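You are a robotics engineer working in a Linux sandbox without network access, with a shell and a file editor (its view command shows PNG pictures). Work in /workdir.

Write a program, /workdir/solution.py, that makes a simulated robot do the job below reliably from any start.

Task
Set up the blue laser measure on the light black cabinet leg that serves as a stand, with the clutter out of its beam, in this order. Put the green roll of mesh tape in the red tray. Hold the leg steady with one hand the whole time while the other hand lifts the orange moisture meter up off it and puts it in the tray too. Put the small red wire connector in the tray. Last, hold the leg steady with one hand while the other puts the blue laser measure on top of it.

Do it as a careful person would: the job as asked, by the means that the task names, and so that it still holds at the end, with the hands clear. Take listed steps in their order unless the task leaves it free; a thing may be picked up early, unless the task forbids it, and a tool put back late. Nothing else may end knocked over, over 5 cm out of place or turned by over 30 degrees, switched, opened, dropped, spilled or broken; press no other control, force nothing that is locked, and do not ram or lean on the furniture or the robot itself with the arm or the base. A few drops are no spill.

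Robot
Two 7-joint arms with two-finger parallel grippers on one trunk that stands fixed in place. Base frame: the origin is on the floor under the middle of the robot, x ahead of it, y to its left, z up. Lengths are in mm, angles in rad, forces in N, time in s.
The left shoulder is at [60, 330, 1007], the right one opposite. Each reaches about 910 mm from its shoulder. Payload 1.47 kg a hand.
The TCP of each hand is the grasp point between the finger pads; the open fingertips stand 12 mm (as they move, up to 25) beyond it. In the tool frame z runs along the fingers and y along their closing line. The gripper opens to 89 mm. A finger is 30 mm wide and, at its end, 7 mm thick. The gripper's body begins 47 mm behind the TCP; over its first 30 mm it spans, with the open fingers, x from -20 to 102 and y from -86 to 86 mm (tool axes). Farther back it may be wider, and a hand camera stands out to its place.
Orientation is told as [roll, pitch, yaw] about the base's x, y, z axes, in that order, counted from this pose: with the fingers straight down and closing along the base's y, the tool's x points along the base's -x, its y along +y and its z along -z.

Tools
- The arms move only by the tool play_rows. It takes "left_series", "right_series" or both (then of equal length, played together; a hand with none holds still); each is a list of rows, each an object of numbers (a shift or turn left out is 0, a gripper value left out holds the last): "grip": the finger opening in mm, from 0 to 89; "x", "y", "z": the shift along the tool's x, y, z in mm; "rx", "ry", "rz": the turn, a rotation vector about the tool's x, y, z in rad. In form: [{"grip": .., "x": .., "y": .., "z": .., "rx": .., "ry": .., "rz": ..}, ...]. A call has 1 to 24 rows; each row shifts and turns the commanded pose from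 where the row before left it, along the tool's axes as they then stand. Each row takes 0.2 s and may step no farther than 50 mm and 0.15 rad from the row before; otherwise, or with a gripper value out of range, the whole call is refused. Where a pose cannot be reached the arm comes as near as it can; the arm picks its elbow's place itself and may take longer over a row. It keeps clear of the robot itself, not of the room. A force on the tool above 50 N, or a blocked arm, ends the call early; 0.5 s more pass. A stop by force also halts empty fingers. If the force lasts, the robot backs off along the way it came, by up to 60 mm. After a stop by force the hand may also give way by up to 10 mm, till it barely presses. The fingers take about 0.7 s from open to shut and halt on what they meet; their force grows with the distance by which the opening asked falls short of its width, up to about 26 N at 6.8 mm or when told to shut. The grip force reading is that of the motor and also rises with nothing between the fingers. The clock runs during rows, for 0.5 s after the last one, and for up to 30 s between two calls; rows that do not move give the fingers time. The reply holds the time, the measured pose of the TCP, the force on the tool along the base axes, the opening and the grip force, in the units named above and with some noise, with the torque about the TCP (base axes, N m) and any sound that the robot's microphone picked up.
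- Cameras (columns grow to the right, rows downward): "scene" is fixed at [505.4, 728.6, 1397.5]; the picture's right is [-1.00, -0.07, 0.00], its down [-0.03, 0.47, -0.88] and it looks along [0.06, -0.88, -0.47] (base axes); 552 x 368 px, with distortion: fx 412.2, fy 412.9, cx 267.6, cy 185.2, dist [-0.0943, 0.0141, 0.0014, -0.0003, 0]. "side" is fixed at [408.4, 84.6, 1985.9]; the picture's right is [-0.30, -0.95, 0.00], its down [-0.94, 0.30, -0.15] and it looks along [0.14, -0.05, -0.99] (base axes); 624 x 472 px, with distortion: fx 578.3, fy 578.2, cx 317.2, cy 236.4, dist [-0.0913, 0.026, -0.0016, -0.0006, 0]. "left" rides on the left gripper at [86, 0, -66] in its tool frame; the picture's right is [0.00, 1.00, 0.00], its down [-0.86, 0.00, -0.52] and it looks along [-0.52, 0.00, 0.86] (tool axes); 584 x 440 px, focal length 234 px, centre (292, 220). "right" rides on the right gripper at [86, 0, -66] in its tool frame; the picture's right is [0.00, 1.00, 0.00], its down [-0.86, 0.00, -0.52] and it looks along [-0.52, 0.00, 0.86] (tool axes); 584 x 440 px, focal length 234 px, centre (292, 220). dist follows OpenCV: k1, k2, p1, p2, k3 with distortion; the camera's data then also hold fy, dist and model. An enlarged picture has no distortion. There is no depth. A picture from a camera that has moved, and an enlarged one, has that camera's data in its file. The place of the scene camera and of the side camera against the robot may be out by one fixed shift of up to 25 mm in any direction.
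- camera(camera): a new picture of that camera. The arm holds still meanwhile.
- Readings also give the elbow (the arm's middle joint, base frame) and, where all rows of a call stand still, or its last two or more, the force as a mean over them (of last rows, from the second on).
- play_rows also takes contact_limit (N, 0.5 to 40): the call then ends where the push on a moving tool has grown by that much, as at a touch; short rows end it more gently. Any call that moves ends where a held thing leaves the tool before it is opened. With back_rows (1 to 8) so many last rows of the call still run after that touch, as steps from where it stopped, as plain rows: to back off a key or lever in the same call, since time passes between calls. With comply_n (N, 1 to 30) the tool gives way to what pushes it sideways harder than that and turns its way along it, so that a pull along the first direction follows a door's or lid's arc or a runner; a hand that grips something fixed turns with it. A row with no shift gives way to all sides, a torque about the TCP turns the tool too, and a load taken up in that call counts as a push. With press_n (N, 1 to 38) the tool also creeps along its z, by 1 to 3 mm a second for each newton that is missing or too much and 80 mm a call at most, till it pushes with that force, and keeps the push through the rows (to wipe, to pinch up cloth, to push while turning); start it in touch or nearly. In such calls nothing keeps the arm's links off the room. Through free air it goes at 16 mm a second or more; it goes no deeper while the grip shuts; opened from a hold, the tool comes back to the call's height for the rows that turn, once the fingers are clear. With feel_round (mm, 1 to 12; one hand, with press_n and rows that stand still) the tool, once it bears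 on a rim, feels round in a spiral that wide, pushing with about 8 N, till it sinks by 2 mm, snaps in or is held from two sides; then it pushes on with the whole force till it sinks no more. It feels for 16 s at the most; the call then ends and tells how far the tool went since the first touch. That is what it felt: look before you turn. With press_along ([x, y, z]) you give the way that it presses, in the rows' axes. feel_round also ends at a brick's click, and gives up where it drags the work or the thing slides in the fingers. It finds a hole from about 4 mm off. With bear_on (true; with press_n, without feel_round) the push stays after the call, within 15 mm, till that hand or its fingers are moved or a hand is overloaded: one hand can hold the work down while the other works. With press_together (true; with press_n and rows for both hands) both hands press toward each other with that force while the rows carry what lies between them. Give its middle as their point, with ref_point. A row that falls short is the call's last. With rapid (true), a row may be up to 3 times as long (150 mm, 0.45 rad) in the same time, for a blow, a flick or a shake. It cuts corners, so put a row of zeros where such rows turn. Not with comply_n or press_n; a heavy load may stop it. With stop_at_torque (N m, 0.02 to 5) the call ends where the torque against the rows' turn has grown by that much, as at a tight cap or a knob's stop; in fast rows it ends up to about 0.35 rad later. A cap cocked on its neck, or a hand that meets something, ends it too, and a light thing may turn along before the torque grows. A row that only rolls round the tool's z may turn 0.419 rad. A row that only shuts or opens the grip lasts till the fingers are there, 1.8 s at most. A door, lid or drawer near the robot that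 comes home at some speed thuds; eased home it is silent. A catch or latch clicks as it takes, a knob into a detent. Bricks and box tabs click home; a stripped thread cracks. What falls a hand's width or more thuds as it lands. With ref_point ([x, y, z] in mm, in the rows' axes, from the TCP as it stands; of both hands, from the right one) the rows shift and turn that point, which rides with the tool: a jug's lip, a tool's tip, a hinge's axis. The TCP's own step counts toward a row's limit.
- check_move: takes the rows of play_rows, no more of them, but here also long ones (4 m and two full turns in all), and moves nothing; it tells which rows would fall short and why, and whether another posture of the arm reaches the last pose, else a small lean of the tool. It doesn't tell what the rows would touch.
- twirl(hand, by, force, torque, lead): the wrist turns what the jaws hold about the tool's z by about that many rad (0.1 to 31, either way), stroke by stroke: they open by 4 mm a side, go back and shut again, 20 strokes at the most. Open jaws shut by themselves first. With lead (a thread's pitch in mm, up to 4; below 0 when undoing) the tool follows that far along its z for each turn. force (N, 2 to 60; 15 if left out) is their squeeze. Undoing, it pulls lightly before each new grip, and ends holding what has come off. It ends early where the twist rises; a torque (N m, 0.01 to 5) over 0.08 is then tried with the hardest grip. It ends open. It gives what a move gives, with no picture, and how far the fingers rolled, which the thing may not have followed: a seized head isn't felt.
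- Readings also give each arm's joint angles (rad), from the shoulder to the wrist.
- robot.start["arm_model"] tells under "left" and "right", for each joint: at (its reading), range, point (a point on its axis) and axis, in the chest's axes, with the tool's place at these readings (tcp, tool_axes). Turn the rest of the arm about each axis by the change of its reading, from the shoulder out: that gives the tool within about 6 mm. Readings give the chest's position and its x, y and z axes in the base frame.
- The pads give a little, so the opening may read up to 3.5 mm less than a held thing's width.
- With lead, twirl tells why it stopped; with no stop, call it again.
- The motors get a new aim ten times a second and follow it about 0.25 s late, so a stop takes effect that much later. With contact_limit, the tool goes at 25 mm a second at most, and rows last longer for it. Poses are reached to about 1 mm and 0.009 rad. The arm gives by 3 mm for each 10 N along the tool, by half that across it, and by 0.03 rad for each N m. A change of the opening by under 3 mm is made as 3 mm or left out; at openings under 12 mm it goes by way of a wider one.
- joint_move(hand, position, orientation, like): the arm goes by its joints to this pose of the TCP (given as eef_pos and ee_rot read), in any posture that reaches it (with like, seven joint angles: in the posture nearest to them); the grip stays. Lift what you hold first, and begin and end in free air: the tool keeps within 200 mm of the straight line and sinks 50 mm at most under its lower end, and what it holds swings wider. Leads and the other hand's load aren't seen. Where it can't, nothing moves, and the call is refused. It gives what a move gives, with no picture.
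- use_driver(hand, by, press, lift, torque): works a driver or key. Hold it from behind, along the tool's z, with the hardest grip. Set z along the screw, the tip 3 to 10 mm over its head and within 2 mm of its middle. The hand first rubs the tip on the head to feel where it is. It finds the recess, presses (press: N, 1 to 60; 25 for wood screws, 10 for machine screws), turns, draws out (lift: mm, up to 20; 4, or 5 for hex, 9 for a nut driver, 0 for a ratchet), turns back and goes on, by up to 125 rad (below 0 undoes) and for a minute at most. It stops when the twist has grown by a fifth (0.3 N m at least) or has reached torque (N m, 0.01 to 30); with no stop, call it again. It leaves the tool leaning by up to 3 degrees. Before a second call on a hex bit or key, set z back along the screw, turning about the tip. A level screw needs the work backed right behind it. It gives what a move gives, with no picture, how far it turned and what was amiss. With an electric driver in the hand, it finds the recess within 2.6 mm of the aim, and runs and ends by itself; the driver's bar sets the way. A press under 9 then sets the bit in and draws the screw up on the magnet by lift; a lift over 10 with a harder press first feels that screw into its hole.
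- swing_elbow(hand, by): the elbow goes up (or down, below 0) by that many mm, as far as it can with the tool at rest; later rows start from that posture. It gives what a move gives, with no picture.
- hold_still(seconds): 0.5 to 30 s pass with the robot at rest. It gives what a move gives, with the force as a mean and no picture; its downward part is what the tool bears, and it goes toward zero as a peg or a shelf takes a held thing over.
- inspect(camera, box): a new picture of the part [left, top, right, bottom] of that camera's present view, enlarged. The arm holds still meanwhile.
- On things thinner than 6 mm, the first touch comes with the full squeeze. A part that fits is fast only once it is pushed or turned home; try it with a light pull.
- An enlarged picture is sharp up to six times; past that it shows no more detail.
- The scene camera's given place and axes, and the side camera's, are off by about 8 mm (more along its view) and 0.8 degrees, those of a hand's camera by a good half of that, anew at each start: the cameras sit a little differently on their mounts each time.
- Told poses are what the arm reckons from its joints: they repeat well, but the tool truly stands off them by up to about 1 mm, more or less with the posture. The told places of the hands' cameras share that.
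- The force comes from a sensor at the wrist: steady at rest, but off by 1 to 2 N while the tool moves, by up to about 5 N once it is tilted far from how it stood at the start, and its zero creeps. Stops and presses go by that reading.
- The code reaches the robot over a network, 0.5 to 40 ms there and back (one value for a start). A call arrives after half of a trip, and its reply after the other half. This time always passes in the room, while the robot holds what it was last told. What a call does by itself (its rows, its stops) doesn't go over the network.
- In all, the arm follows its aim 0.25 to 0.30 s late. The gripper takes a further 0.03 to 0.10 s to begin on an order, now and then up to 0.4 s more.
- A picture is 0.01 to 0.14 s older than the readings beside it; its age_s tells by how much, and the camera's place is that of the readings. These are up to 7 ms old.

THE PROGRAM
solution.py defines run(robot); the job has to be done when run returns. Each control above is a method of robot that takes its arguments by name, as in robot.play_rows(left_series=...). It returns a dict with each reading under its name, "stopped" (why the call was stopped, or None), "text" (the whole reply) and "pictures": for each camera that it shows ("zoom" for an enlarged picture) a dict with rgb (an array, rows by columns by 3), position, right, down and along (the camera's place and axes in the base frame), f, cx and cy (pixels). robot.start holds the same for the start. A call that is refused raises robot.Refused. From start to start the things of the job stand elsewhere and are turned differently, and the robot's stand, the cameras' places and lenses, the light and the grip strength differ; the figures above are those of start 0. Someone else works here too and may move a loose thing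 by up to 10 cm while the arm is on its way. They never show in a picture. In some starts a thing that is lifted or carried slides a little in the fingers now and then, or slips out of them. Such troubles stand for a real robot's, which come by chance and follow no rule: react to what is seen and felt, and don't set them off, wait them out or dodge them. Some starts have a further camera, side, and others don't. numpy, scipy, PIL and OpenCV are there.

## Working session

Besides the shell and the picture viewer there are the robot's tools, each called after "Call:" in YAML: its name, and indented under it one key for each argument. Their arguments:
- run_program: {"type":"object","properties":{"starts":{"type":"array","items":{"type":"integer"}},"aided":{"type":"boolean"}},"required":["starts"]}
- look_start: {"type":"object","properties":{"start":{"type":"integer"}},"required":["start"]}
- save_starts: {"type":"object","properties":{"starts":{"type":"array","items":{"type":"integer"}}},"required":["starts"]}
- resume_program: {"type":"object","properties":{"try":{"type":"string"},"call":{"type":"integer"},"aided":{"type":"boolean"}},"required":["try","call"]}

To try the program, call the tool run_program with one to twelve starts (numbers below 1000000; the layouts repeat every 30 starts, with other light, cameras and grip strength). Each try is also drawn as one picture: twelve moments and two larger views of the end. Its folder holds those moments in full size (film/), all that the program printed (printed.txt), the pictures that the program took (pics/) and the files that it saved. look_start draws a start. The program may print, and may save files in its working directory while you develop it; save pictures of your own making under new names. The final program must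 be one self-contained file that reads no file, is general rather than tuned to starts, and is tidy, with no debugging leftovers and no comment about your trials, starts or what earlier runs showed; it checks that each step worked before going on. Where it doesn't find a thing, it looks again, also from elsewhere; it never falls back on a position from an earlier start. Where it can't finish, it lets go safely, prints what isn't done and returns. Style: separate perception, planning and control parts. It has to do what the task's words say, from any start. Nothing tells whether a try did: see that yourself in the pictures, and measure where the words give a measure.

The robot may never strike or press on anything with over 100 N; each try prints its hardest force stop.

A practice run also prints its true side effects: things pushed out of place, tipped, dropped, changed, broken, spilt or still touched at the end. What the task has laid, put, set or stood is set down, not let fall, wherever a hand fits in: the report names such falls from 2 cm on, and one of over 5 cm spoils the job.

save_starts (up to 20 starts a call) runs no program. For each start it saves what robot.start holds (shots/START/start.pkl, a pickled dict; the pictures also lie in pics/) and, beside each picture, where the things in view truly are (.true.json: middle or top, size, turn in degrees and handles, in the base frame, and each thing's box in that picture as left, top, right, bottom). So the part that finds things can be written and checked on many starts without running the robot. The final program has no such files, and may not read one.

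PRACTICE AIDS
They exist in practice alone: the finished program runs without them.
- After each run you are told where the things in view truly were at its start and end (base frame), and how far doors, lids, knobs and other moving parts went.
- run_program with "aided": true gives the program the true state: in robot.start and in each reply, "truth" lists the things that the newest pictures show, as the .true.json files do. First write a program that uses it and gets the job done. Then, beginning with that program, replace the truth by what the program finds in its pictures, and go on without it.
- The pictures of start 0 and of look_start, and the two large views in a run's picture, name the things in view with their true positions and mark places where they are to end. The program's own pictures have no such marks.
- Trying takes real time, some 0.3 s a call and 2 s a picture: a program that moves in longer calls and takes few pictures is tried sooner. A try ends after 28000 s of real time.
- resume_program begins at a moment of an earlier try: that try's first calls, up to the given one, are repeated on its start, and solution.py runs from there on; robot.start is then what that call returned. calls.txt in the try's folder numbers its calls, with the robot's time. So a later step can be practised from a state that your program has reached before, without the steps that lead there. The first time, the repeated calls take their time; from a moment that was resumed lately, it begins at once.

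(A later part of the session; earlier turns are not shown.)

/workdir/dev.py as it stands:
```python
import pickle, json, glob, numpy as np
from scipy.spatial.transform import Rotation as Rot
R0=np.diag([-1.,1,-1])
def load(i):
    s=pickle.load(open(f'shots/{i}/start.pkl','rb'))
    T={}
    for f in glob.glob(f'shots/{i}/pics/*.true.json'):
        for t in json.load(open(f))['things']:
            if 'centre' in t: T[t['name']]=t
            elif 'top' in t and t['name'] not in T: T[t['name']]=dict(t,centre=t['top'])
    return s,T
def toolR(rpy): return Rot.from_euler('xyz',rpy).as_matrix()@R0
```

Call:
run_program:
  starts: [0]
  aided: true

```text
start 0: the program ran to its end; ended at 10 s after 16 calls; force stops 0; side effects: none; picture: runs/003_start0/film.png
truly, at the start (base frame, mm): mesh tape middle [691.0, -322.0, 915.0], turned -83.0 degrees; punch list tray top [529.0, -105.0, 894.0], turned -45.0 degrees; cabinet leg middle [706.0, 72.0, 940.0], turned -135.0 degrees; moisture meter middle [700.0, 67.0, 1004.0], turned -135.0 degrees; wire connector middle [601.0, 47.0, 903.0], turned 110.0 degrees; laser measure middle [735.0, 214.0, 905.0], turned -9.0 degrees; moisture meter power switch middle [741.0, 108.0, 1025.0], turned to -0.0 degrees (shut 0.0, open 50.0); punch list tray middle [529.0, -105.0, 920.0], turned -45.0 degrees
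truly, at the end (base frame, mm): mesh tape middle [691.0, -322.0, 915.0], turned -83.0 degrees; punch list tray top [529.0, -105.0, 894.0], turned -45.0 degrees; cabinet leg middle [706.0, 72.0, 940.0], turned -135.0 degrees; moisture meter middle [700.0, 67.0, 1004.0], turned -135.0 degrees; wire connector middle [601.0, 47.0, 903.0], turned 110.0 degrees; laser measure middle [735.0, 214.0, 905.0], turned -9.0 degrees; laser measure power switch middle [688.0, 222.0, 927.0], turned to 0.0 degrees (shut 0.0, open 50.0); laser measure measure key middle [719.0, 216.0, 924.0], slid to -0.0 (shut 0.0, open 4.0); moisture meter power switch middle [741.0, 108.0, 1025.0], turned to -0.0 degrees (shut 0.0, open 50.0); punch list tray middle [529.0, -105.0, 920.0], turned -45.0 degrees; green cord middle [846.0, -77.0, 894.0]
truly, parts that move: moisture meter power switch turns from 0 (shut) to 50 (open) degrees: -0 at the start, -0 to -0 on the way, -0 at the end; laser measure power switch turns from 0 (shut) to 50 (open) degrees: 0 at the start, 0 to 0 on the way, 0 at the end; laser measure measure key slides from 0 (shut) to 4 (open) mm: -0 at the start, -0 to -0 on the way, -0 at the end
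ed': None, 'text': 'every row is in reach', 'every row is in reach': '', 'truth': [{'name': 'mesh tape', 'centre': [691.0, -322.0, 915.0], 'size': [150.0, 143.0, 50.0], 'yaw': -83.0, 'tilt': 0, 'foot_top_z': [890.0, 940.0]}, {'name': 'punch list tray', 'top': [529.0, -105.0, 894.0], 'size': [236.0, 156.0], 'yaw': -45.0}, {'name': 'cabinet leg', 'centre': [706.0, 72.0, 940.0], 'size': [76.0, 76.0, 100.0], 'yaw': -135.0, 'tilt': 0, 'foot_top_z': [890.0, 990.0]}, {'name': 'moisture meter', 'centre': [700.0, 67.0, 1004.0], 'size': [145.0, 55.0, 28.0], 'yaw': -135.0, 'tilt': 0, 'foot_top_z': [990.0, 1018.0]}, {'name': 'wire connector', 'centre': [601.0, 47.0, 903.0], 'size': [20.0, 17.0, 26.0], 'yaw': 110.0, 'tilt': 0, 'foot_top_z': [890.0, 916.0]}, {'name': 'laser measure', 'centre': [735.0, 214.0, 905.0], 'size': [125.0, 55.0, 30.0], 'yaw': -9.0, 'tilt': 0, 'foot_top_z': [890.0, 920.0]}, {'name': 'laser measure power switch', 'centre': [688.0, 222.0, 927.0], 'handles': [[686.0, 222.0, 930.0]], 'moves': 'turns', 'axis': [0.16, 0.99, 0.0], 'pivot': [691.0, 221.0, 920.0], 'now': 0.0, 'shut_open': [0.0, 50.0]}, {'name': 'laser measure measure key', 'centre': [719.0, 216.0, 924.0], 'handles': [[719.0, 216.0, 928.0]], 'moves': 'slides', 'axis': [0.0, 0.0, -1.0], 'now': -0.0, 'shut_open': [0.0, 4.0]}, {'name': 'moisture meter power switch', 'centre': [741.0, 108.0, 1025.0], 'handles': [[742.0, 109.0, 1028.0]], 'moves': 'turns', 'axis': [0.71, -0.71, 0.0], 'pivot': [739.0, 105.0, 1018.0], 'now': -0.0, 'shut_open': [0.0, 50.0]}, {'name': 'punch list tray', 'centre': [529.0, -105.0, 920.0], 'size': [260.0, 180.0, 60.0], 'yaw': -45.0, 'tilt': 0, 'foot_top_z': [890.0, 950.0]}, {'name': 'green cord', 'centre': [846.0, -77.0, 894.0], 'corners': [[844.0, -191.0, 894.0], [971.0, -54.0, 894.0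], [847.0, 50.0, 894.0], [719.0, -84.0, 894.0]], 'top_z': 894.0}], 'pictures': {}}
MOVE right [420, -480, 1150] -> [418.9, -479.5, 1150.5] [-0.002, 0.002, -0.002] None [] 1.6791064739227295
MOVE right [560, -330, 1100] -> [560.9, -330.8, 1099.9] [-0.003, 0.002, -0.002] None [] 4.121015310287476
MOVE right [680, -322, 1050] -> [680.0, -320.6, 1050.0] [0.003, -0.005, 0.003] None [] 2.0941128730773926
SNAP right None {'right': (440, 584, 3)} 0.626140832901001 dict_keys(['stopped', 'text', 'taken', 'truth', 'pictures'])
SNAP scene [150, 0, 330, 190] {'zoom': (372, 552, 3)} 0.48520779609680176 dict_keys(['stopped', 'text', '1.91 times; it has an f, cx and cy of its own', 'truth', 'pictures'])
```

```bash
cd /workdir; ls -R runs | head -60; cut -c1-900 runs/003_start0/printed.txt; cat runs/003_start0/calls.txt
```

```text
runs:
003_start0

runs/003_start0:
calls.txt
film
film.png
log.pkl
pics
printed.txt
solution.py

runs/003_start0/film:
00_0s.png
01_0s.png
02_0s.png
03_6s.png
04_6s.png
05_6s.png
06_6s.png
07_6s.png
08_6s.png
09_10s.png
10_10s.png
11_10s.png

runs/003_start0/pics:
000_left.json
000_left.png
000_right.json
000_right.png
000_scene.json
000_scene.png
000_side.json
000_side.png
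001_zoom.json
001_zoom.png
002_zoom.json
002_zoom.png
003_zoom.json
003_zoom.png
005_left.json
005_left.png
007_left.json
007_left.png
008_zoom.json
008_zoom.png
009_zoom.json
009_zoom.png
016_right.json
016_right.png
017_zoom.json
017_zoom.png
['Refused', 'start']
SNAP scene [140, 160, 270, 270] {'zoom': (372, 552, 3)} 0.724219560623169 dict_keys(['stopped', 'text', '3.35 times; it has an f, cx and cy of its own', 'truth', 'pictures'])
SNAP scene [190, 125, 280, 190] {'zoom': (372, 552, 3)} 0.46628689765930176 dict_keys(['stopped', 'text', '5.71 times; it has an f, cx and cy of its own', 'truth', 'pictures'])
SNAP scene [105, 255, 215, 325] {'zoom': (372, 552, 3)} 0.4865455627441406 dict_keys(['stopped', 'text', '4.85 times; it has an f, cx and cy of its own', 'truth', 'pictures'])
MOVE left [520, 125, 1150] -> [520.3, 125.0, 1149.9] [0.0, 0.002, 0.0] None [] 1.8961114883422852
clock: 1.8
left_eef_pos: [520.3, 125.0, 1149.9]
left_ee_rot: [0.0, 0.002, 0.0]
left_wrist_force: [0.1, -0.2, 0.3]
left_ft_torque: [0.03, 0.02, -0.02]
left_finger_gap: 88.8
left_gripper_force: 0.0
left_joint angles: [0.724, 0.15, -0.351, 1.34, 0.052, 1.662, -2.759]
left_elbow: [140.9, 282.2, 1288.8]
right_eef_pos: [351.8, -604.9, 1204.8]
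right_ee_rot: [0.0, 0.0, 0.0]
right_wrist_force: [-0.2, -0.1, -0.3]
right_ft_torque: [0.0, -0.03, 0.01]
right_finger_gap: 88.8
right_gripper_force: 0.1
right_joint angles: [-0.806, -0.159, 0.044, 1.52, 0.007, 1.78, 2.381]
right_elbow: [64.9, -332.1, 1305.0]
left joints allow a turn about the tool's z of: [0.175, -5.934]
chest position: [0.1, -0.1, 1007.2]
chest axes: [[1.0, 0.0, -0.0001], [0.0, 1.0, 0.0001], [0.0001, -0.0001, 1.0]]
SNAP left None {'left': (440, 584, 3)} 0.5426220893859863 dict_keys(['stopped', 'text', 'taken', 'truth', 'pictures'])
MOVE left [600, 170, 1000] -> [599.4, 169.2, 1000.7] [0.005, -0.602, -0.789] None [] 3.1858437061309814
SNAP left None {'left': (440, 584, 3)} 0.5483460426330566 dict_keys(['stopped', 'text', 'taken', 'truth', 'pictures'])
SNAP scene [150, 60, 400, 280] {'zoom': (372, 552, 3)} 0.530637264251709 dict_keys(['stopped', 'text', '1.66 times; it has an f, cx and cy of its own', 'truth', 'pictures'])
SNAP side [150, 100, 400, 330] {'zoom': (471, 624, 3)} 0.5822007656097412 dict_keys(['stopped', 'text', '2.03 times; it has an f, cx and cy of its own', 'truth', 'pictures'])
{'stopped': None, 'text': 'left hand would fall short: row 1 (row 1: joint 7 at its end (1 is at the shoulder); short by 192.0 mm and 0.0 rad; no clear posture reaches the last pose from here)', 'left hand would fall short': 'row 1 (row 1: joint 7 at its end (1 is at the shoulder); short by 192.0 mm and 0.0 rad; no clear posture reaches the last pose from here)', 'truth': [{'name': 'mesh tape', 'centre': [691.0, -322.0, 915.0], 'size': [150.0, 143.0, 50.0], 'yaw': -83.0, 'tilt': 0, 'foot_top_z': [890.0, 940.0]}, {'name': 'punch list tray', 'top': [529.0, -105.0, 894.0], 'size': [236.0, 156.0], 'yaw': -45.0}, {'name': 'cabinet leg', 'centre': [706.0, 72.0, 940.0], 'size':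 [76.0, 76.0, 100.0], 'yaw': -135.0, 'tilt': 0, 'foot_top_z': [890.0, 990.0]}, {'name': 'moisture meter', 'centre': [700.0, 67.0, 1004.0], 'size': [145.0, 55.0, 28.0], 'yaw': -135.0, 'tilt': 0, 'foot_top_z': [990.0, 1018.
{'stopped': None, 'text': 'every row is in reach', 'every row is in reach': '', 'truth': [{'name': 'mesh tape', 'centre': [691.0, -322.0, 915.0], 'size': [150.0, 143.0, 50.0], 'yaw': -83.0, 'tilt': 0, 'foot_top_z': [890.0, 940.0]}, {'name': 'punch list tray', 'top': [529.0, -105.0, 894.0], 'size': [236.0, 156.0], 'yaw': -45.0}, {'name': 'cabinet leg', 'centre': [706.0, 72.0, 940.0], 'size': [76.0, 76.0, 100.0], 'yaw': -135.0, 'tilt': 0, 'foot_top_z': [890.0, 990.0]}, {'name': 'moisture meter', 'centre': [700.0, 67.0, 1004.0], 'size': [145.0, 55.0, 28.0], 'yaw': -135.0, 'tilt': 0, 'foot_top_z': [990.0, 1018.0]}, {'name': 'wire connector', 'centre': [601.0, 47.0, 903.0], 'size': [20.0, 17.0, 26.0], 'yaw': 110.0, 'tilt': 0, 'foot_top_z': [890.0, 916.0]}, {'name': 'laser measure', 'centre': [735.0, 214.0, 905.0], 'size': [125.0, 55.0, 30.0], 'yaw': -9.0, 'tilt': 0, 'foot_top_z': [890.0, 920.
MOVE right [420, -480, 1150] -> [418.9, -479.5, 1150.5] [-0.002, 0.002, -0.002] None [] 1.6791064739227295
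MOVE right [560, -330, 1100] -> [560.9, -330.8, 1099.9] [-0.003, 0.002, -0.002] None [] 4.121015310287476
MOVE right [680, -322, 1050] -> [680.0, -320.6, 1050.0] [0.003, -0.005, 0.003] None [] 2.0941128730773926
SNAP right None {'right': (440, 584, 3)} 0.626140832901001 dict_keys(['stopped', 'text', 'taken', 'truth', 'pictures'])
SNAP scene [150, 0, 330, 190] {'zoom': (372, 552, 3)} 0.48520779609680176 dict_keys(['stopped', 'text', '1.91 times; it has an f, cx and cy of its own', 'truth', 'pictures'])
1 0.1 s inspect
2 0.1 s inspect
3 0.1 s inspect
4 1.8 s play_rows
5 1.8 s camera
6 4.5 s play_rows
7 4.5 s camera
8 4.5 s inspect
9 4.5 s inspect
10 4.5 s check_move
11 4.5 s check_move
12 5.9 s play_rows
13 8.9 s play_rows
14 10.4 s play_rows
15 10.4 s camera
16 10.5 s inspect
```

View /workdir/runs/003_start0/film.png

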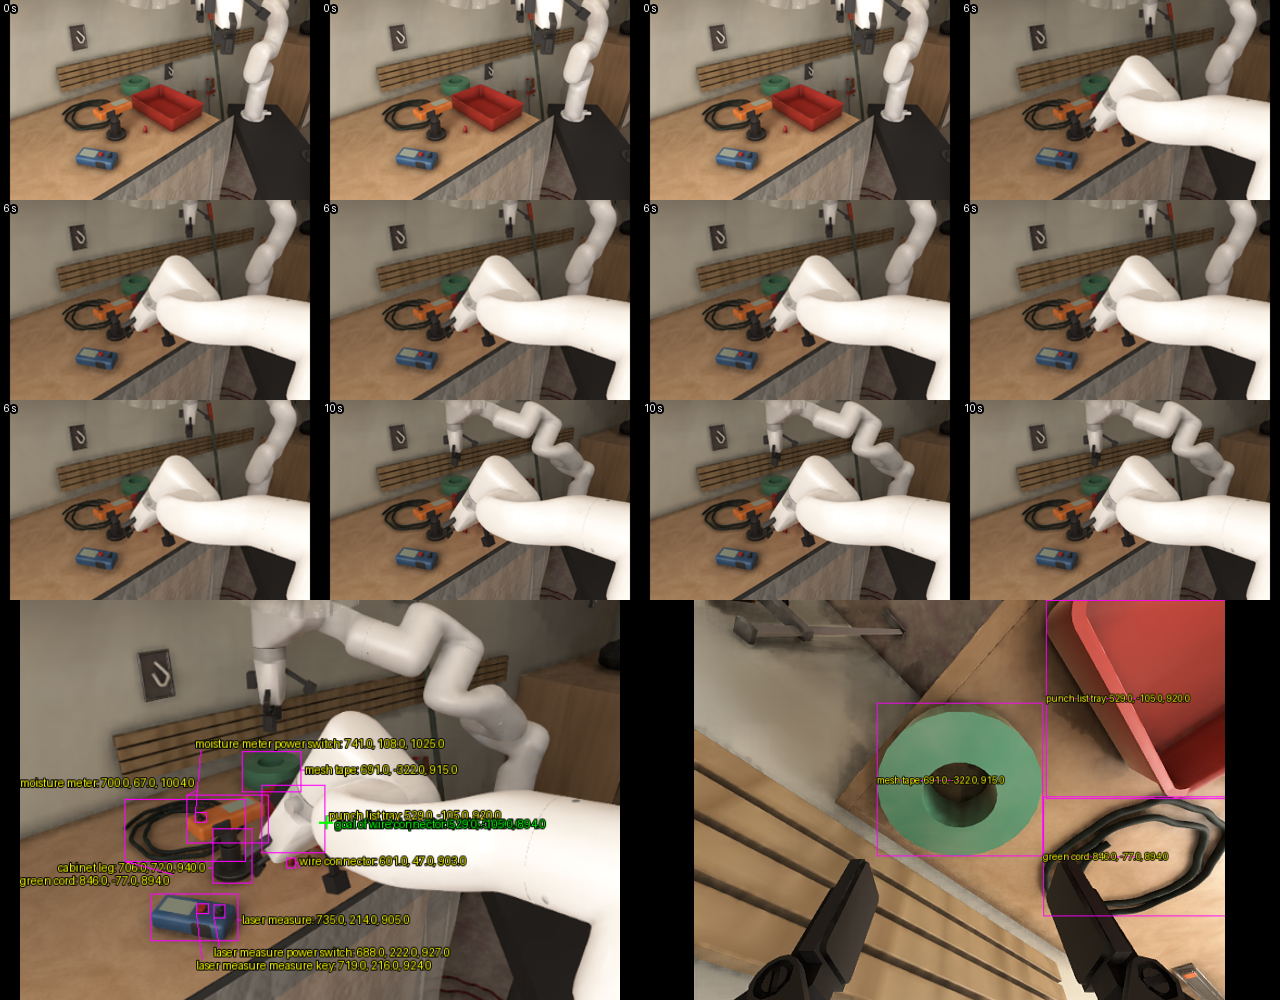

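```bash
cd /workdir; cat > tile.py <<'E'
import sys, cv2, numpy as np, os
out=sys.argv[1]; nc=int(sys.argv[2]); fs=sys.argv[3:]
ims=[]
for f in fs:
    im=cv2.imread(f); c=np.zeros((440,584,3),np.uint8)
    s=min(584/im.shape[1],440/im.shape[0]); im=cv2.resize(im,None,fx=s,fy=s); c[:im.shape[0],:im.shape[1]]=im[:440,:584]
    cv2.putText(c,os.path.basename(f)[:-4],(5,20),0,0.6,(0,255,255),2); ims.append(c)
while len(ims)%nc: ims.append(np.zeros_like(ims[0]))
cv2.imwrite(out,np.vstack([np.hstack(ims[k:k+nc]) for k in range(0,len(ims),nc)]))
E
P=runs/003_start0/pics; python3 tile.py v/a.png 3 $P/00[1-9]*.png $P/01*.png
```

```text
(no output)
```

View /workdir/v/a.png

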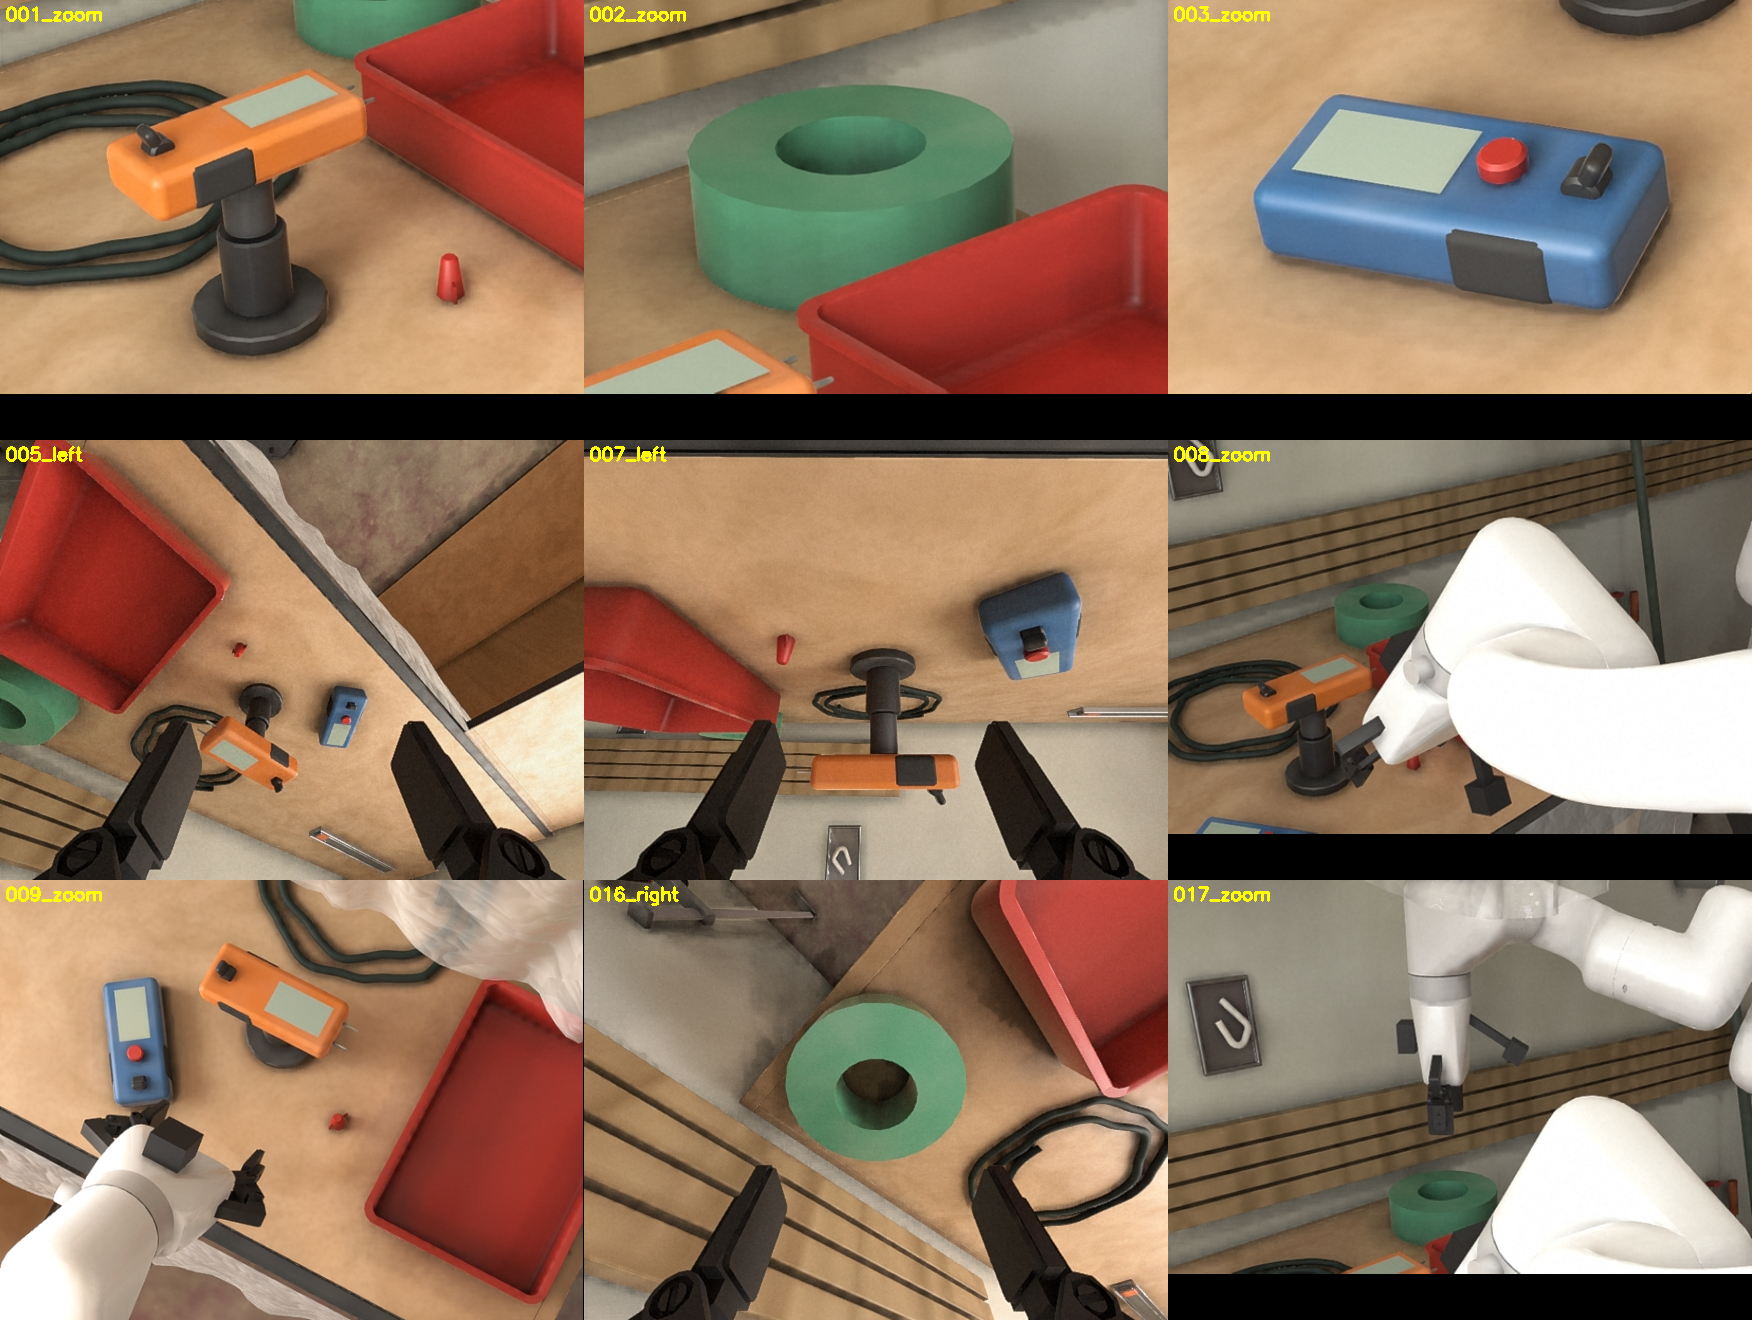

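```bash
cd /workdir; cat > rect.py <<'E'
from dev import *
import cv2,sys
def proj(p,X):
    X=np.asarray(X,float); d=X-p['position']
    x=d@p['right'];y=d@p['down'];z=d@p['along']
    x=x/z;y=y/z
    if 'dist' in p and p['dist'] is not None:
        k1,k2,p1,p2,k3=p['dist']; r2=x*x+y*y; s=1+k1*r2+k2*r2*r2+k3*r2**3
        x,y=x*s+2*p1*x*y+p2*(r2+2*x*x), y*s+p1*(r2+2*y*y)+2*p2*x*y
    return np.stack([p['f']*x+p['cx'],p.get('fy',p['f'])*y+p['cy']],-1),z
def frame(T):
    c=np.array(T['cabinet leg']['centre']);a=np.radians(T['cabinet leg']['yaw'])
    u=np.array([np.cos(a),np.sin(a),0]); v=np.array([-np.sin(a),np.cos(a),0])
    return np.array([c[0],c[1],0]),u,v
if __name__=='__main__':
    ims=[]
    for i,cam in [(0,'left'),(18,'left'),(4,'side'),(25,'left'),(9,'side'),(20,'scene')]:
        s,T=load(i);o,u,v=frame(T);p=s['pictures'][cam]
        U,V=np.meshgrid(np.arange(-700,500,2.),np.arange(600,-300,-2.))
        X=o+U[...,None]*u+V[...,None]*v+[0,0,890]
        px,z=proj(p,X)
        im=cv2.remap(p['rgb'][:,:,::-1],px[...,0].astype('f4'),px[...,1].astype('f4'),cv2.INTER_LINEAR)
        for a in range(-700,500,100): cv2.line(im,((a+700)//2,0),((a+700)//2,450),(255,255,0) if a else (0,255,255),1)
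        for a in range(-300,600,100): cv2.line(im,(0,(600-a)//2),(600,(600-a)//2),(255,255,0) if a else (0,255,255),1)
        ims.append(im)
    cv2.imwrite('v/a.png',np.vstack([np.hstack(ims[:3]),np.hstack(ims[3:])]))
    for i in range(30):
        s,T=load(i);o,u,v=frame(T)
        f=lambda X:np.round([(np.array(X)-o)@u,(np.array(X)-o)@v]).astype(int)
        print(i,'robot',f([0,0,0]),'tape',f(T['mesh tape']['centre']),'tray',f(T['punch list tray']['centre']),T['punch list tray']['yaw']-T['cabinet leg']['yaw'],'conn',f(T['wire connector']['centre']),'laser',f(T['laser measure']['centre']),T['laser measure']['yaw']-T['cabinet leg']['yaw'])
E
python3 rect.py; python3 tile.py v/b.png 3 shots/{1,18,23,9,27,34}/pics/000_scene.png
```

```text
0 robot [ 550 -448] tape [289 268] tray [250   0] 90.0 conn [ 92 -57] laser [-121  -80] 126.0
1 robot [ 500 -366] tape [284 315] tray [250   1] 90.0 conn [66 40] laser [-387   46] 256.0
2 robot [ 500 -387] tape [237 282] tray [250   0] 90.0 conn [-30  91] laser [-155  -59] 48.0
3 robot [ 550 -330] tape [277 362] tray [266  17] 282.0 conn [103 -11] laser [-273   30] 61.0
4 robot [ 450 -495] tape [218 173] tray [296 -55] 95.0 conn [-106   55] laser [-277   95] 4.0
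5 robot [ 550 -438] tape [227 299] tray [282 -64] 92.0 conn [202 115] laser [-115  -81] 132.0
6 robot [ 500 -374] tape [279 308] tray [250   0] 90.0 conn [ 78 124] laser [-253  -20] 133.0
7 robot [ 500 -439] tape [264 315] tray [250   0] 90.0 conn [107 -54] laser [-366    4] 59.0
8 robot [ 550 -366] tape [269 300] tray [224  13] -6.0 conn [ -5 114] laser [-222  126] -21.0
9 robot [ 500 -375] tape [233 299] tray [250   1] 90.0 conn [131  63] laser [-310   52] -24.0
10 robot [ 550 -424] tape [295 278] tray [250   1] 90.0 conn [104  77] laser [-245   52] 12.0
11 robot [ 500 -448] tape [218 156] tray [ 275 -105] 0.0 conn [ -33 -114] laser [-255  -26] -8.0
12 robot [ 550 -382] tape [247 253] tray [287 -45] 87.0 conn [-43 -77] laser [-139  -27] 308.0
13 robot [ 450 -426] tape [211 245] tray [267  -8] 91.0 conn [ 64 -93] laser [-164   16] 258.0
14 robot [ 501 -437] tape [279 366] tray [268  22] 180.0 conn [100  44] laser [-133  -92] 87.0
15 robot [ 500 -429] tape [231 285] tray [221   1] 93.0 conn [-97  39] laser [-234   -2] 263.0
16 robot [ 550 -379] tape [231 150] tray [263 -62] 6.0 conn [  -7 -117] laser [-209  182] 189.0
17 robot [ 450 -411] tape [217 384] tray [250   0] 90.0 conn [116 -51] laser [-180   94] 292.0
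18 robot [ 500 -424] tape [245 296] tray [250  -3] 90.0 conn [131  20] laser [-199  158] 155.0
19 robot [ 500 -378] tape [302 340] tray [245  83] 88.0 conn [-45  82] laser [-346  -64] 296.0
20 robot [ 400 -467] tape [272 346] tray [241  26] 259.0 conn [ 54 115] laser [-390   50] 212.0
21 robot [ 450 -405] tape [270 293] tray [250   0] 90.0 conn [107  21] laser [-91 -62] 272.0
22 robot [ 600 -447] tape [259 260] tray [230 -74] 171.0 conn [-117   42] laser [-190 -114] 87.0
23 robot [ 651 -379] tape [278 295] tray [250   0] 90.0 conn [121  22] laser [-156  -62] 274.0
24 robot [ 450 -505] tape [221 287] tray [249 -86] 279.0 conn [-77  18] laser [-255   69] 187.0
25 robot [ 100 -756] tape [279 196] tray [260 -53] 258.0 conn [-105 -132] laser [-190  132] -11.0
26 robot [ 550 -498] tape [227 197] tray [243 -86] 275.0 conn [-94   9] laser [-238   16] 104.0
27 robot [ 500 -457] tape [264 302] tray [268 -42] 185.0 conn [-40 -98] laser [-343 -145] 20.0
28 robot [ 450 -372] tape [295 225] tray [250   0] 90.0 conn [122  43] laser [-241  129] 253.0
29 robot [ 549 -333] tape [262 356] tray [219 -25] 182.0 conn [-90   9] laser [-171   37] 70.0
```

View /workdir/v/a.png

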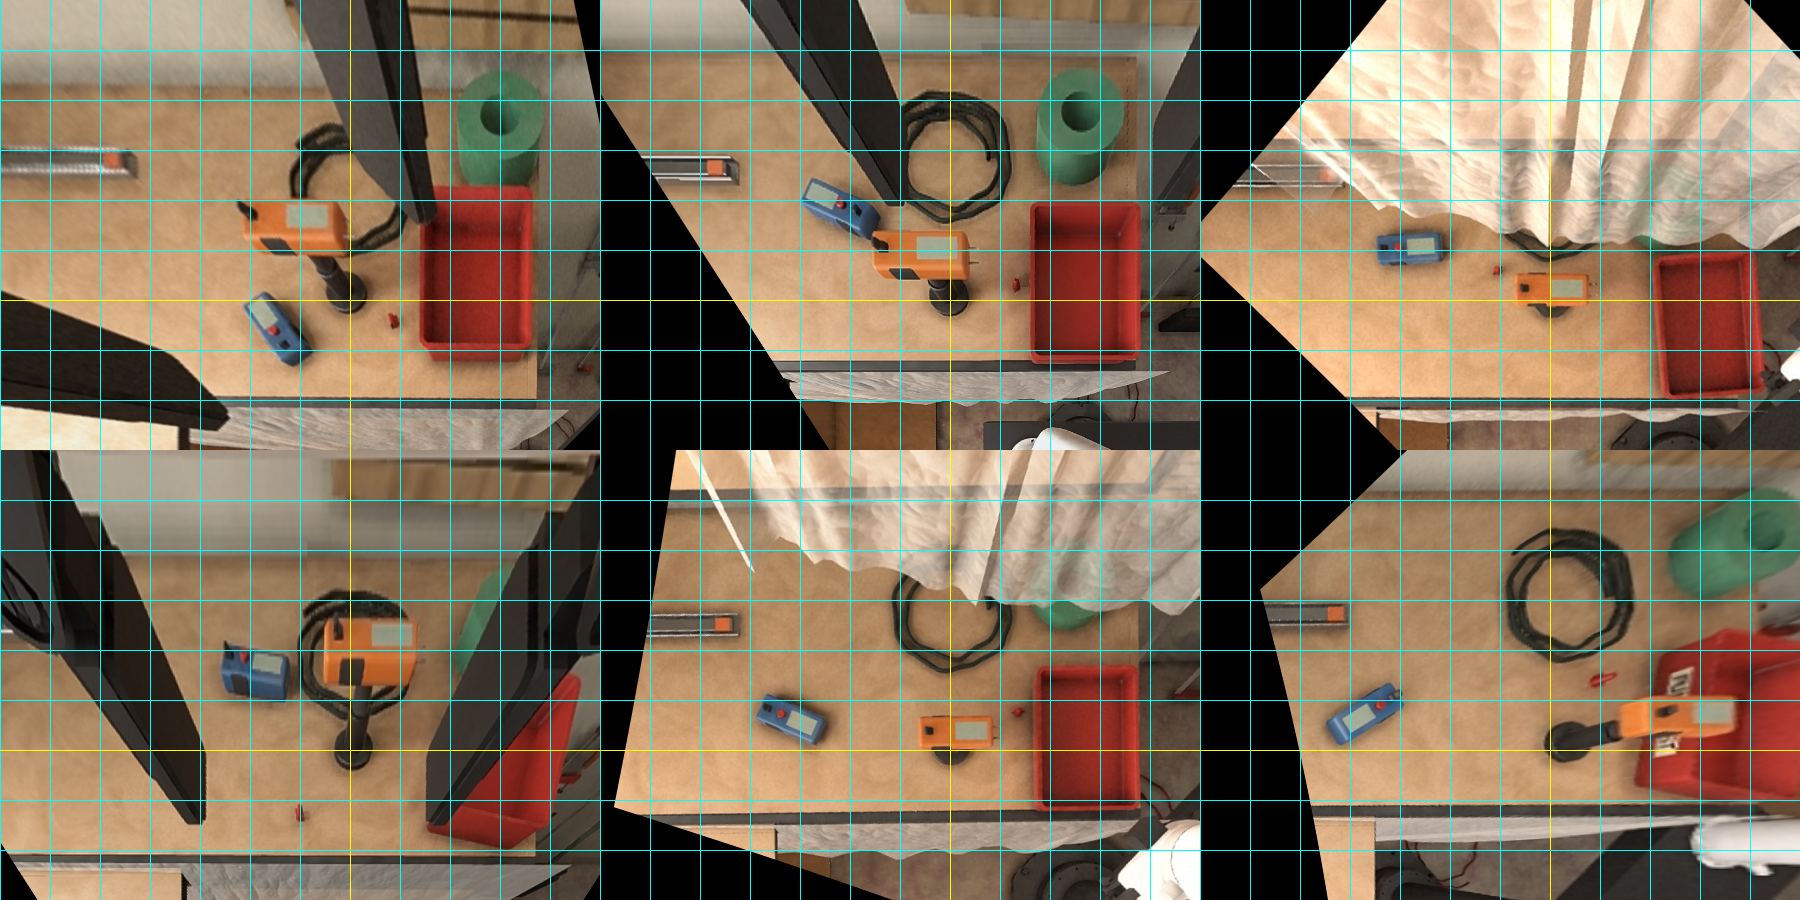

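View /workdir/v/b.png

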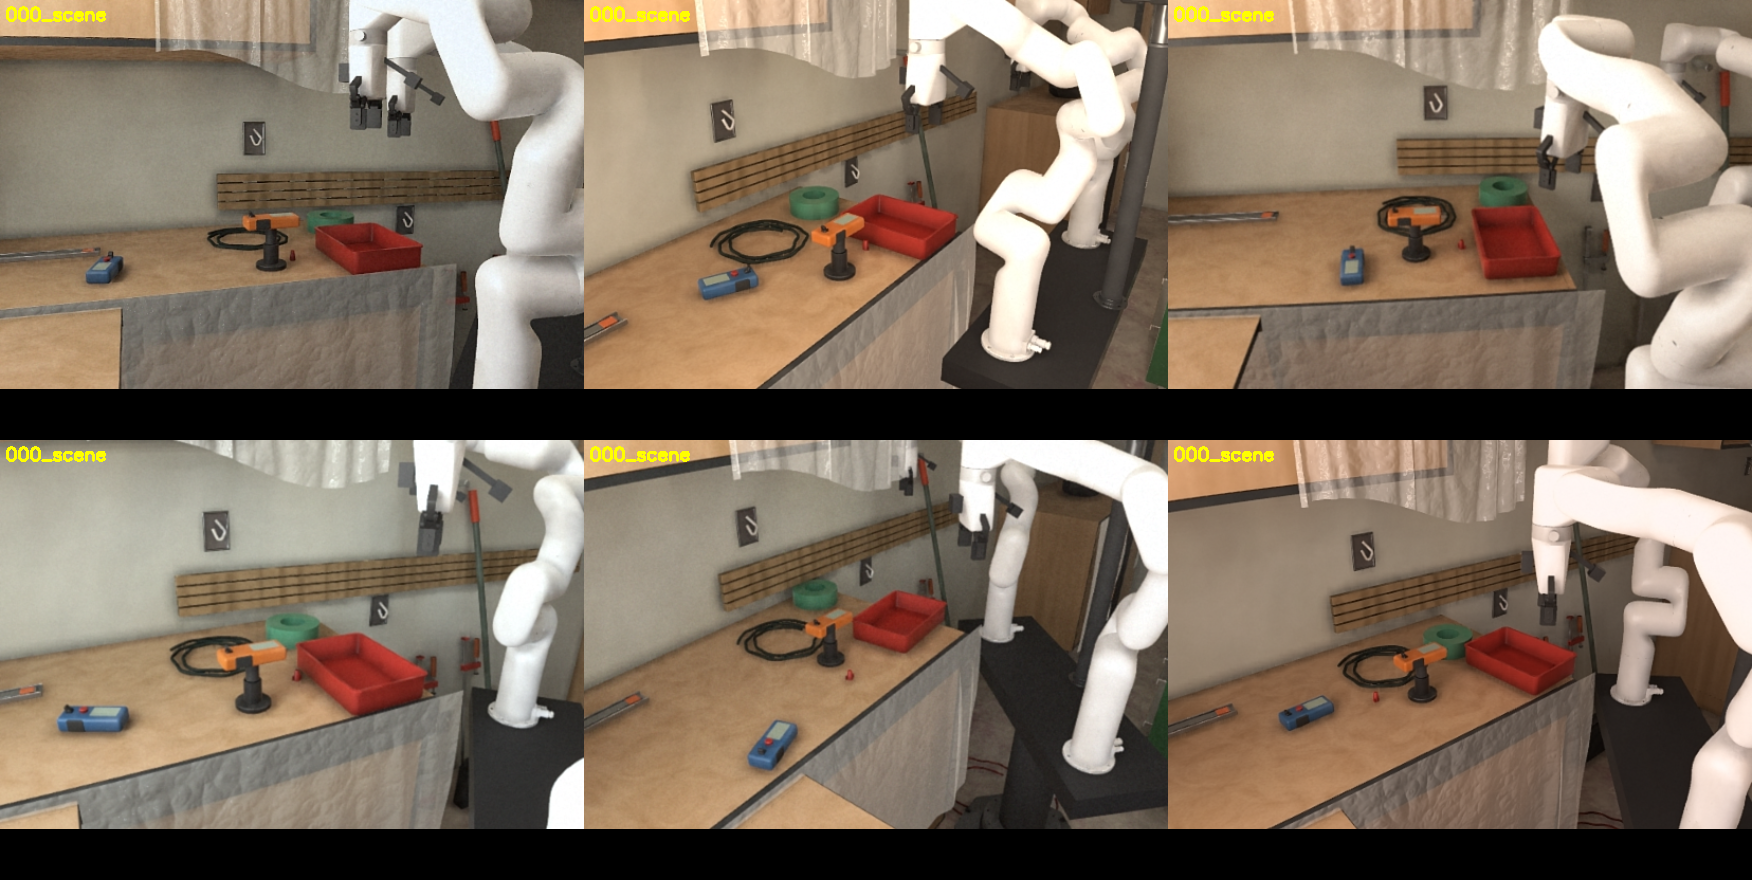

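```bash
cd /workdir; cat > tri.py <<'E'
from rect import *
def ray(p,px):
    K=np.array([[p['f'],0,p['cx']],[0,p.get('fy',p['f']),p['cy']],[0,0,1]])
    xy=cv2.undistortPoints(np.array([[px]],float),K,np.array(p.get('dist',np.zeros(5))))[0,0]
    d=xy[0]*p['right']+xy[1]*p['down']+p['along']; return d/np.linalg.norm(d)
if __name__=='__main__':
  k=552/584
  front={1:-116,18:-124,34:-195}
  for name,obs in {'corner':{1:(311,46),18:(244,22),34:(279,50)},'sheetlow':{1:(330,93),18:(270,77),34:(310,81)},'hook':{1:(255,138),18:(139,120),34:(195,110)}}.items():
    A=np.zeros((3,3));b=np.zeros(3);L=[]
    for i,px in obs.items():
        s,T=load(i);o,u,v=frame(T);p=s['pictures']['scene'];M=np.array([u,v,[0,0,1]])
        d=M@ray(p,np.array(px)*k);c=M@(p['position']-o)-[0,front[i],0]
        P=np.eye(3)-np.outer(d,d);A+=P;b+=P@c;L.append((P,c))
    X=np.linalg.solve(A,b);print(name,X,[np.linalg.norm(P@(X-c)).round() for P,c in L])
  # side view of cabinet edge
  ims=[]
  for i in (9,4):
    s,T=load(i);o,u,v=frame(T);p=s['pictures']['side']
    print(i,'cam',(p['position']-o)@u,(p['position']-o)@v,p['position'][2])
E
python3 tri.py
```

```text
corner [ 120.90713364  230.17284096 1438.35680726] [np.float64(9.0), np.float64(20.0), np.float64(25.0)]
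sheetlow [ 177.30357397  201.03260504 1330.60971955] [np.float64(9.0), np.float64(8.0), np.float64(15.0)]
hook [  67.27057014  580.08764122 1196.59942649] [np.float64(5.0), np.float64(3.0), np.float64(8.0)]
9 cam -85.91347391416554 -225.35493116415273 2009.0
4 cam -14.000714267493686 -152.3108006675823 1953.7
```

```bash
cd /workdir; cat > exp_base.py <<'E'
import numpy as np, pickle, time
from scipy.spatial.transform import Rotation as Rot
R0=np.diag([-1.,1,-1])
def toolR(rpy): return Rot.from_euler('xyz',rpy).as_matrix()@R0
LOG=[]
class X:
    def __init__(s,robot):
        s.r=robot; s.st=dict(robot.start); s.cmd={h:s.pose(h) for h in('left','right')}
    def pose(s,h): return np.array(s.st[h+'_eef_pos']), toolR(s.st[h+'_ee_rot'])
    def rows(s,h,p,R,grip=None,step=40):
        p0,R0_=s.pose(h)
        rv=Rot.from_matrix(R0_.T@R).as_rotvec()
        n=int(max(1,np.ceil(np.linalg.norm(p-p0)/step),np.ceil(np.linalg.norm(rv)/0.13)))
        out=[]
        for k in range(n):
            Rk=R0_@Rot.from_rotvec(rv*k/n).as_matrix()
            d=Rk.T@(p-p0)/n
            r=dict(x=d[0],y=d[1],z=d[2],rx=rv[0]/n,ry=rv[1]/n,rz=rv[2]/n)
            if grip is not None: r['grip']=grip
            out.append({k:float(v) for k,v in r.items()})
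        return out
    def call(s,name,**kw):
        b=dict(s.st); b.pop('pictures',None); b.pop('truth',None)
        try: r=getattr(s.r,name)(**kw)
        except s.r.Refused as e:
            print('REFUSED',name,e); return None
        s.st.update(r); LOG.append((name,kw,b,r)); return r
    def show(s,h,tag,r):
        if r is None: return
        print(tag,h,r['clock'],r[h+'_eef_pos'],r[h+'_ee_rot'],'q',r[h+'_joint angles'],'F',r[h+'_wrist_force'],'g',r[h+'_finger_gap'],r[h+'_gripper_force'],r['stopped'] or '',[l for l in r['text'].split('\n') if not l.startswith(('left','right','chest','clock'))])
    def move(s,h,p,R,grip=None,step=40,chunk=24,**kw):
        rs=s.rows(h,np.array(p,float),R,grip,step)
        while rs:
            r=s.call('play_rows',**{h+'_series':rs[:chunk]},**kw); rs=rs[chunk:]
            s.show(h,'MOVE',r)
            if r['stopped']: break
        return r
    def grip(s,h,g):
        r=s.call('play_rows',**{h+'_series':[dict(grip=g)]}); s.show(h,'GRIP',r); return r
    def snap(s,cam,box=None):
        return s.call('camera',camera=cam) if box is None else s.call('inspect',camera=cam,box=[int(b) for b in box])
    def zoom(s,cam,P,half):
        p=s.r.start['pictures'][cam]; d=np.array(P)-p['position']; z=d@p['along']
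        u=p['f']*(d@p['right'])/z+p['cx']; v=p['f']*(d@p['down'])/z+p['cy']; h=half*p['f']/z
        H,W=p['rgb'].shape[:2]
        return s.snap(cam,[max(0,u-h),max(0,v-h),min(W,u+h),min(H,v+h)])
    def save(s): pickle.dump(LOG,open('log.pkl','wb'))
E
cat exp_base.py > solution.py; cat >> solution.py <<'E'
def run(robot):
    x=X(robot)
    cam=robot.start['pictures']['scene']['position']
    P=np.array([430,200,1000.])
    x.move('left',[400,170,1100],toolR([0,0,0]))
    d=P+[0,0,70]-cam; d/=np.linalg.norm(d)
    z=np.array([0,0,-1.]); z-=d*(z@d); z/=np.linalg.norm(z)
    Ry=np.stack([np.cross(d,z),d,z],1)
    if Ry[0,0]>0: Ry=Ry@np.diag([-1.,-1,1])
    x.move('left',P,Ry,chunk=2)
    for g in (89,0):
        x.grip('left',g); x.zoom('scene',P-70*z,105)
    Rx=Ry@Rot.from_rotvec([0,0,-np.pi/2]).as_matrix()
    x.move('left',P,Rx,chunk=3)
    for g in (89,60,38,0):
        x.grip('left',g); x.zoom('scene',P-70*z,105); x.snap('left')
    x.zoom('scene',P-200*z,200)
    x.move('left',[400,200,1050],toolR([0,0,1.57]),chunk=3)
    x.move('left',[400,200,1050],toolR([0,0,3.0]),chunk=3)
    r=x.call('swing_elbow',hand='left',by=-80); x.show('left','SWING',r)
    for k in range(3):
        r=x.call('play_rows',left_series=[{}]*5); x.show('left','ZERO',r)
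    for k in range(2):
        r=x.call('play_rows',left_series=[{'x':20}]*2+[{'x':-20}]*2); x.show('left','WIG',r)
    r=x.call('swing_elbow',hand='left',by=150); x.show('left','SWING',r)
    for k in range(2):
        r=x.call('play_rows',left_series=[{'x':20}]*2+[{'x':-20}]*2); x.show('left','WIG',r)
    r=x.call('joint_move',hand='right',position=[420,-400,1100],orientation=[0,0,3.0],like=[0,0,0,1.3,0,1.3,0]); x.show('right','JM',r); print(r['text'])
    x.move('right',[600,-330,1050],toolR([0,0,3.0]),chunk=2)
    x.snap('right')
    x.save()
E
```

```text
(no output)
```

Call:
run_program:
  starts: [10]
  aided: true

```text
start 10: the program ran to its end; ended at 44 s after 46 calls; force stops 0; side effects: none; picture: runs/004_start10/film.png
truly, at the start (base frame, mm): mesh tape middle [677.0, -316.0, 915.0], turned -106.0 degrees; punch list tray top [513.0, -88.0, 894.0], turned -45.0 degrees; cabinet leg middle [689.0, 89.0, 940.0], turned -135.0 degrees; moisture meter middle [684.0, 83.0, 1004.0], turned -135.0 degrees; wire connector middle [670.0, -39.0, 903.0], turned 175.0 degrees; laser measure middle [899.0, 226.0, 905.0], turned -123.0 degrees; punch list tray middle [513.0, -88.0, 920.0], turned -45.0 degrees; moisture meter power switch middle [725.0, 124.0, 1025.0], turned to -0.0 degrees (shut 0.0, open 50.0)
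truly, at the end (base frame, mm): mesh tape middle [677.0, -316.0, 915.0], turned -106.0 degrees; punch list tray top [513.0, -88.0, 894.0], turned -45.0 degrees; cabinet leg middle [689.0, 89.0, 940.0], turned -135.0 degrees; moisture meter middle [684.0, 83.0, 1004.0], turned -135.0 degrees; wire connector middle [670.0, -39.0, 903.0], turned 175.0 degrees; laser measure middle [899.0, 226.0, 905.0], turned -123.0 degrees; punch list tray middle [513.0, -88.0, 920.0], turned -45.0 degrees; moisture meter power switch middle [725.0, 124.0, 1025.0], turned to -0.0 degrees (shut 0.0, open 50.0); green cord middle [881.0, -112.0, 894.0]
truly, parts that move: moisture meter power switch turns from 0 (shut) to 50 (open) degrees: -0 at the start, -0 to -0 on the way, -0 at the end
] F [0.2, -0.7, -0.2] g 0.0 18.9  []
ZERO left 27.0 [400.2, 200.1, 1050.1] [-0.003, 0.005, 3.0] q [1.737, -0.871, -0.922, 2.138, -0.66, 1.614, 0.859] F [0.0, -0.6, -0.2] g 0.0 18.6  []
ZERO left 28.5 [400.3, 200.1, 1050.1] [-0.001, 0.005, 3.0] q [1.737, -0.871, -0.922, 2.138, -0.66, 1.614, 0.859] F [0.1, -0.8, 0.1] g 0.0 18.8  []
ZERO left 30.1 [400.2, 200.1, 1050.1] [-0.001, 0.005, 3.0] q [1.737, -0.871, -0.922, 2.138, -0.66, 1.614, 0.859] F [0.1, -0.7, -0.1] g 0.0 18.6  []
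WIG left 31.6 [400.1, 199.8, 1050.2] [-0.001, 0.002, 3.0] q [1.74, -0.871, -0.922, 2.136, -0.66, 1.616, 0.859] F [0.0, -0.7, 0.2] g 0.0 18.9  []
WIG left 32.9 [400.1, 200.0, 1049.9] [-0.001, 0.004, 3.0] q [1.728, -0.86, -0.918, 2.138, -0.651, 1.607, 0.85] F [0.1, 0.1, -0.1] g 0.0 18.9  []
SWING left 34.6 [400.1, 199.6, 1050.0] [-0.002, 0.0, 3.0] q [0.773, -0.417, -0.333, 2.183, -0.136, 1.358, 0.354] F [0.4, -0.6, 0.1] g 0.0 18.9  []
WIG left 35.9 [400.5, 200.3, 1050.0] [-0.002, 0.0, 3.0] q [0.761, -0.415, -0.325, 2.185, -0.134, 1.354, 0.349] F [0.3, -0.5, -0.2] g 0.0 18.7  []
WIG left 37.3 [400.5, 200.2, 1049.4] [-0.002, 0.0, 3.0] q [0.749, -0.414, -0.314, 2.187, -0.129, 1.353, 0.346] F [0.1, -0.3, -0.2] g 0.0 19.1  []
JM right 40.7 [420.2, -400.1, 1099.2] [0.0, 0.0, 2.997] q [-0.168, -0.37, -0.021, 2.028, -0.007, 1.484, -0.04] F [-0.1, 0.1, 0.3] g 88.8 0.0  []
clock: 40.7
left_eef_pos: [400.8, 200.1, 1049.8]
left_ee_rot: [-0.002, 0.0, 3.0]
left_wrist_force: [0.5, -0.2, -0.1]
left_ft_torque: [0.02, 0.08, -0.01]
left_finger_gap: 0.0
left_gripper_force: 18.8
left_joint angles: [0.749, -0.412, -0.316, 2.183, -0.129, 1.354, 0.344]
left_elbow: [18.8, 391.0, 1294.9]
right_eef_pos: [420.2, -400.1, 1099.2]
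right_ee_rot: [0.0, 0.0, 2.997]
right_wrist_force: [-0.1, 0.1, 0.3]
right_ft_torque: [-0.03, 0.0, -0.01]
right_finger_gap: 88.8
right_gripper_force: 0.0
right_joint angles: [-0.168, -0.37, -0.021, 2.028, -0.007, 1.484, -0.04]
right_elbow: [4.2, -322.1, 1299.1]
chest position: [-0.3, 0.1, 1006.9]
chest axes: [[1.0, 0.0, 0.0], [0.0, 1.0, 0.0], [0.0, 0.0, 1.0]]
MOVE right 41.8 [491.8, -371.4, 1079.9] [0.0, -0.002, 3.0] q [-0.133, -0.152, 0.033, 1.881, 0.005, 1.414, 0.042] F [-0.3, -0.1, -0.2] g 88.8 0.1  []
MOVE right 42.9 [563.8, -343.1, 1060.7] [0.0, -0.002, 3.0] q [-0.094, 0.086, 0.073, 1.67, -0.007, 1.388, 0.12] F [0.0, -0.1, -0.2] g 88.8 0.1  []
MOVE right 43.7 [599.7, -329.1, 1051.5] [0.0, 0.0, 2.998] q [-0.073, 0.213, 0.086, 1.536, -0.019, 1.395, 0.157] F [-0.1, 0.1, 0.1] g 88.8 0.1  []
```

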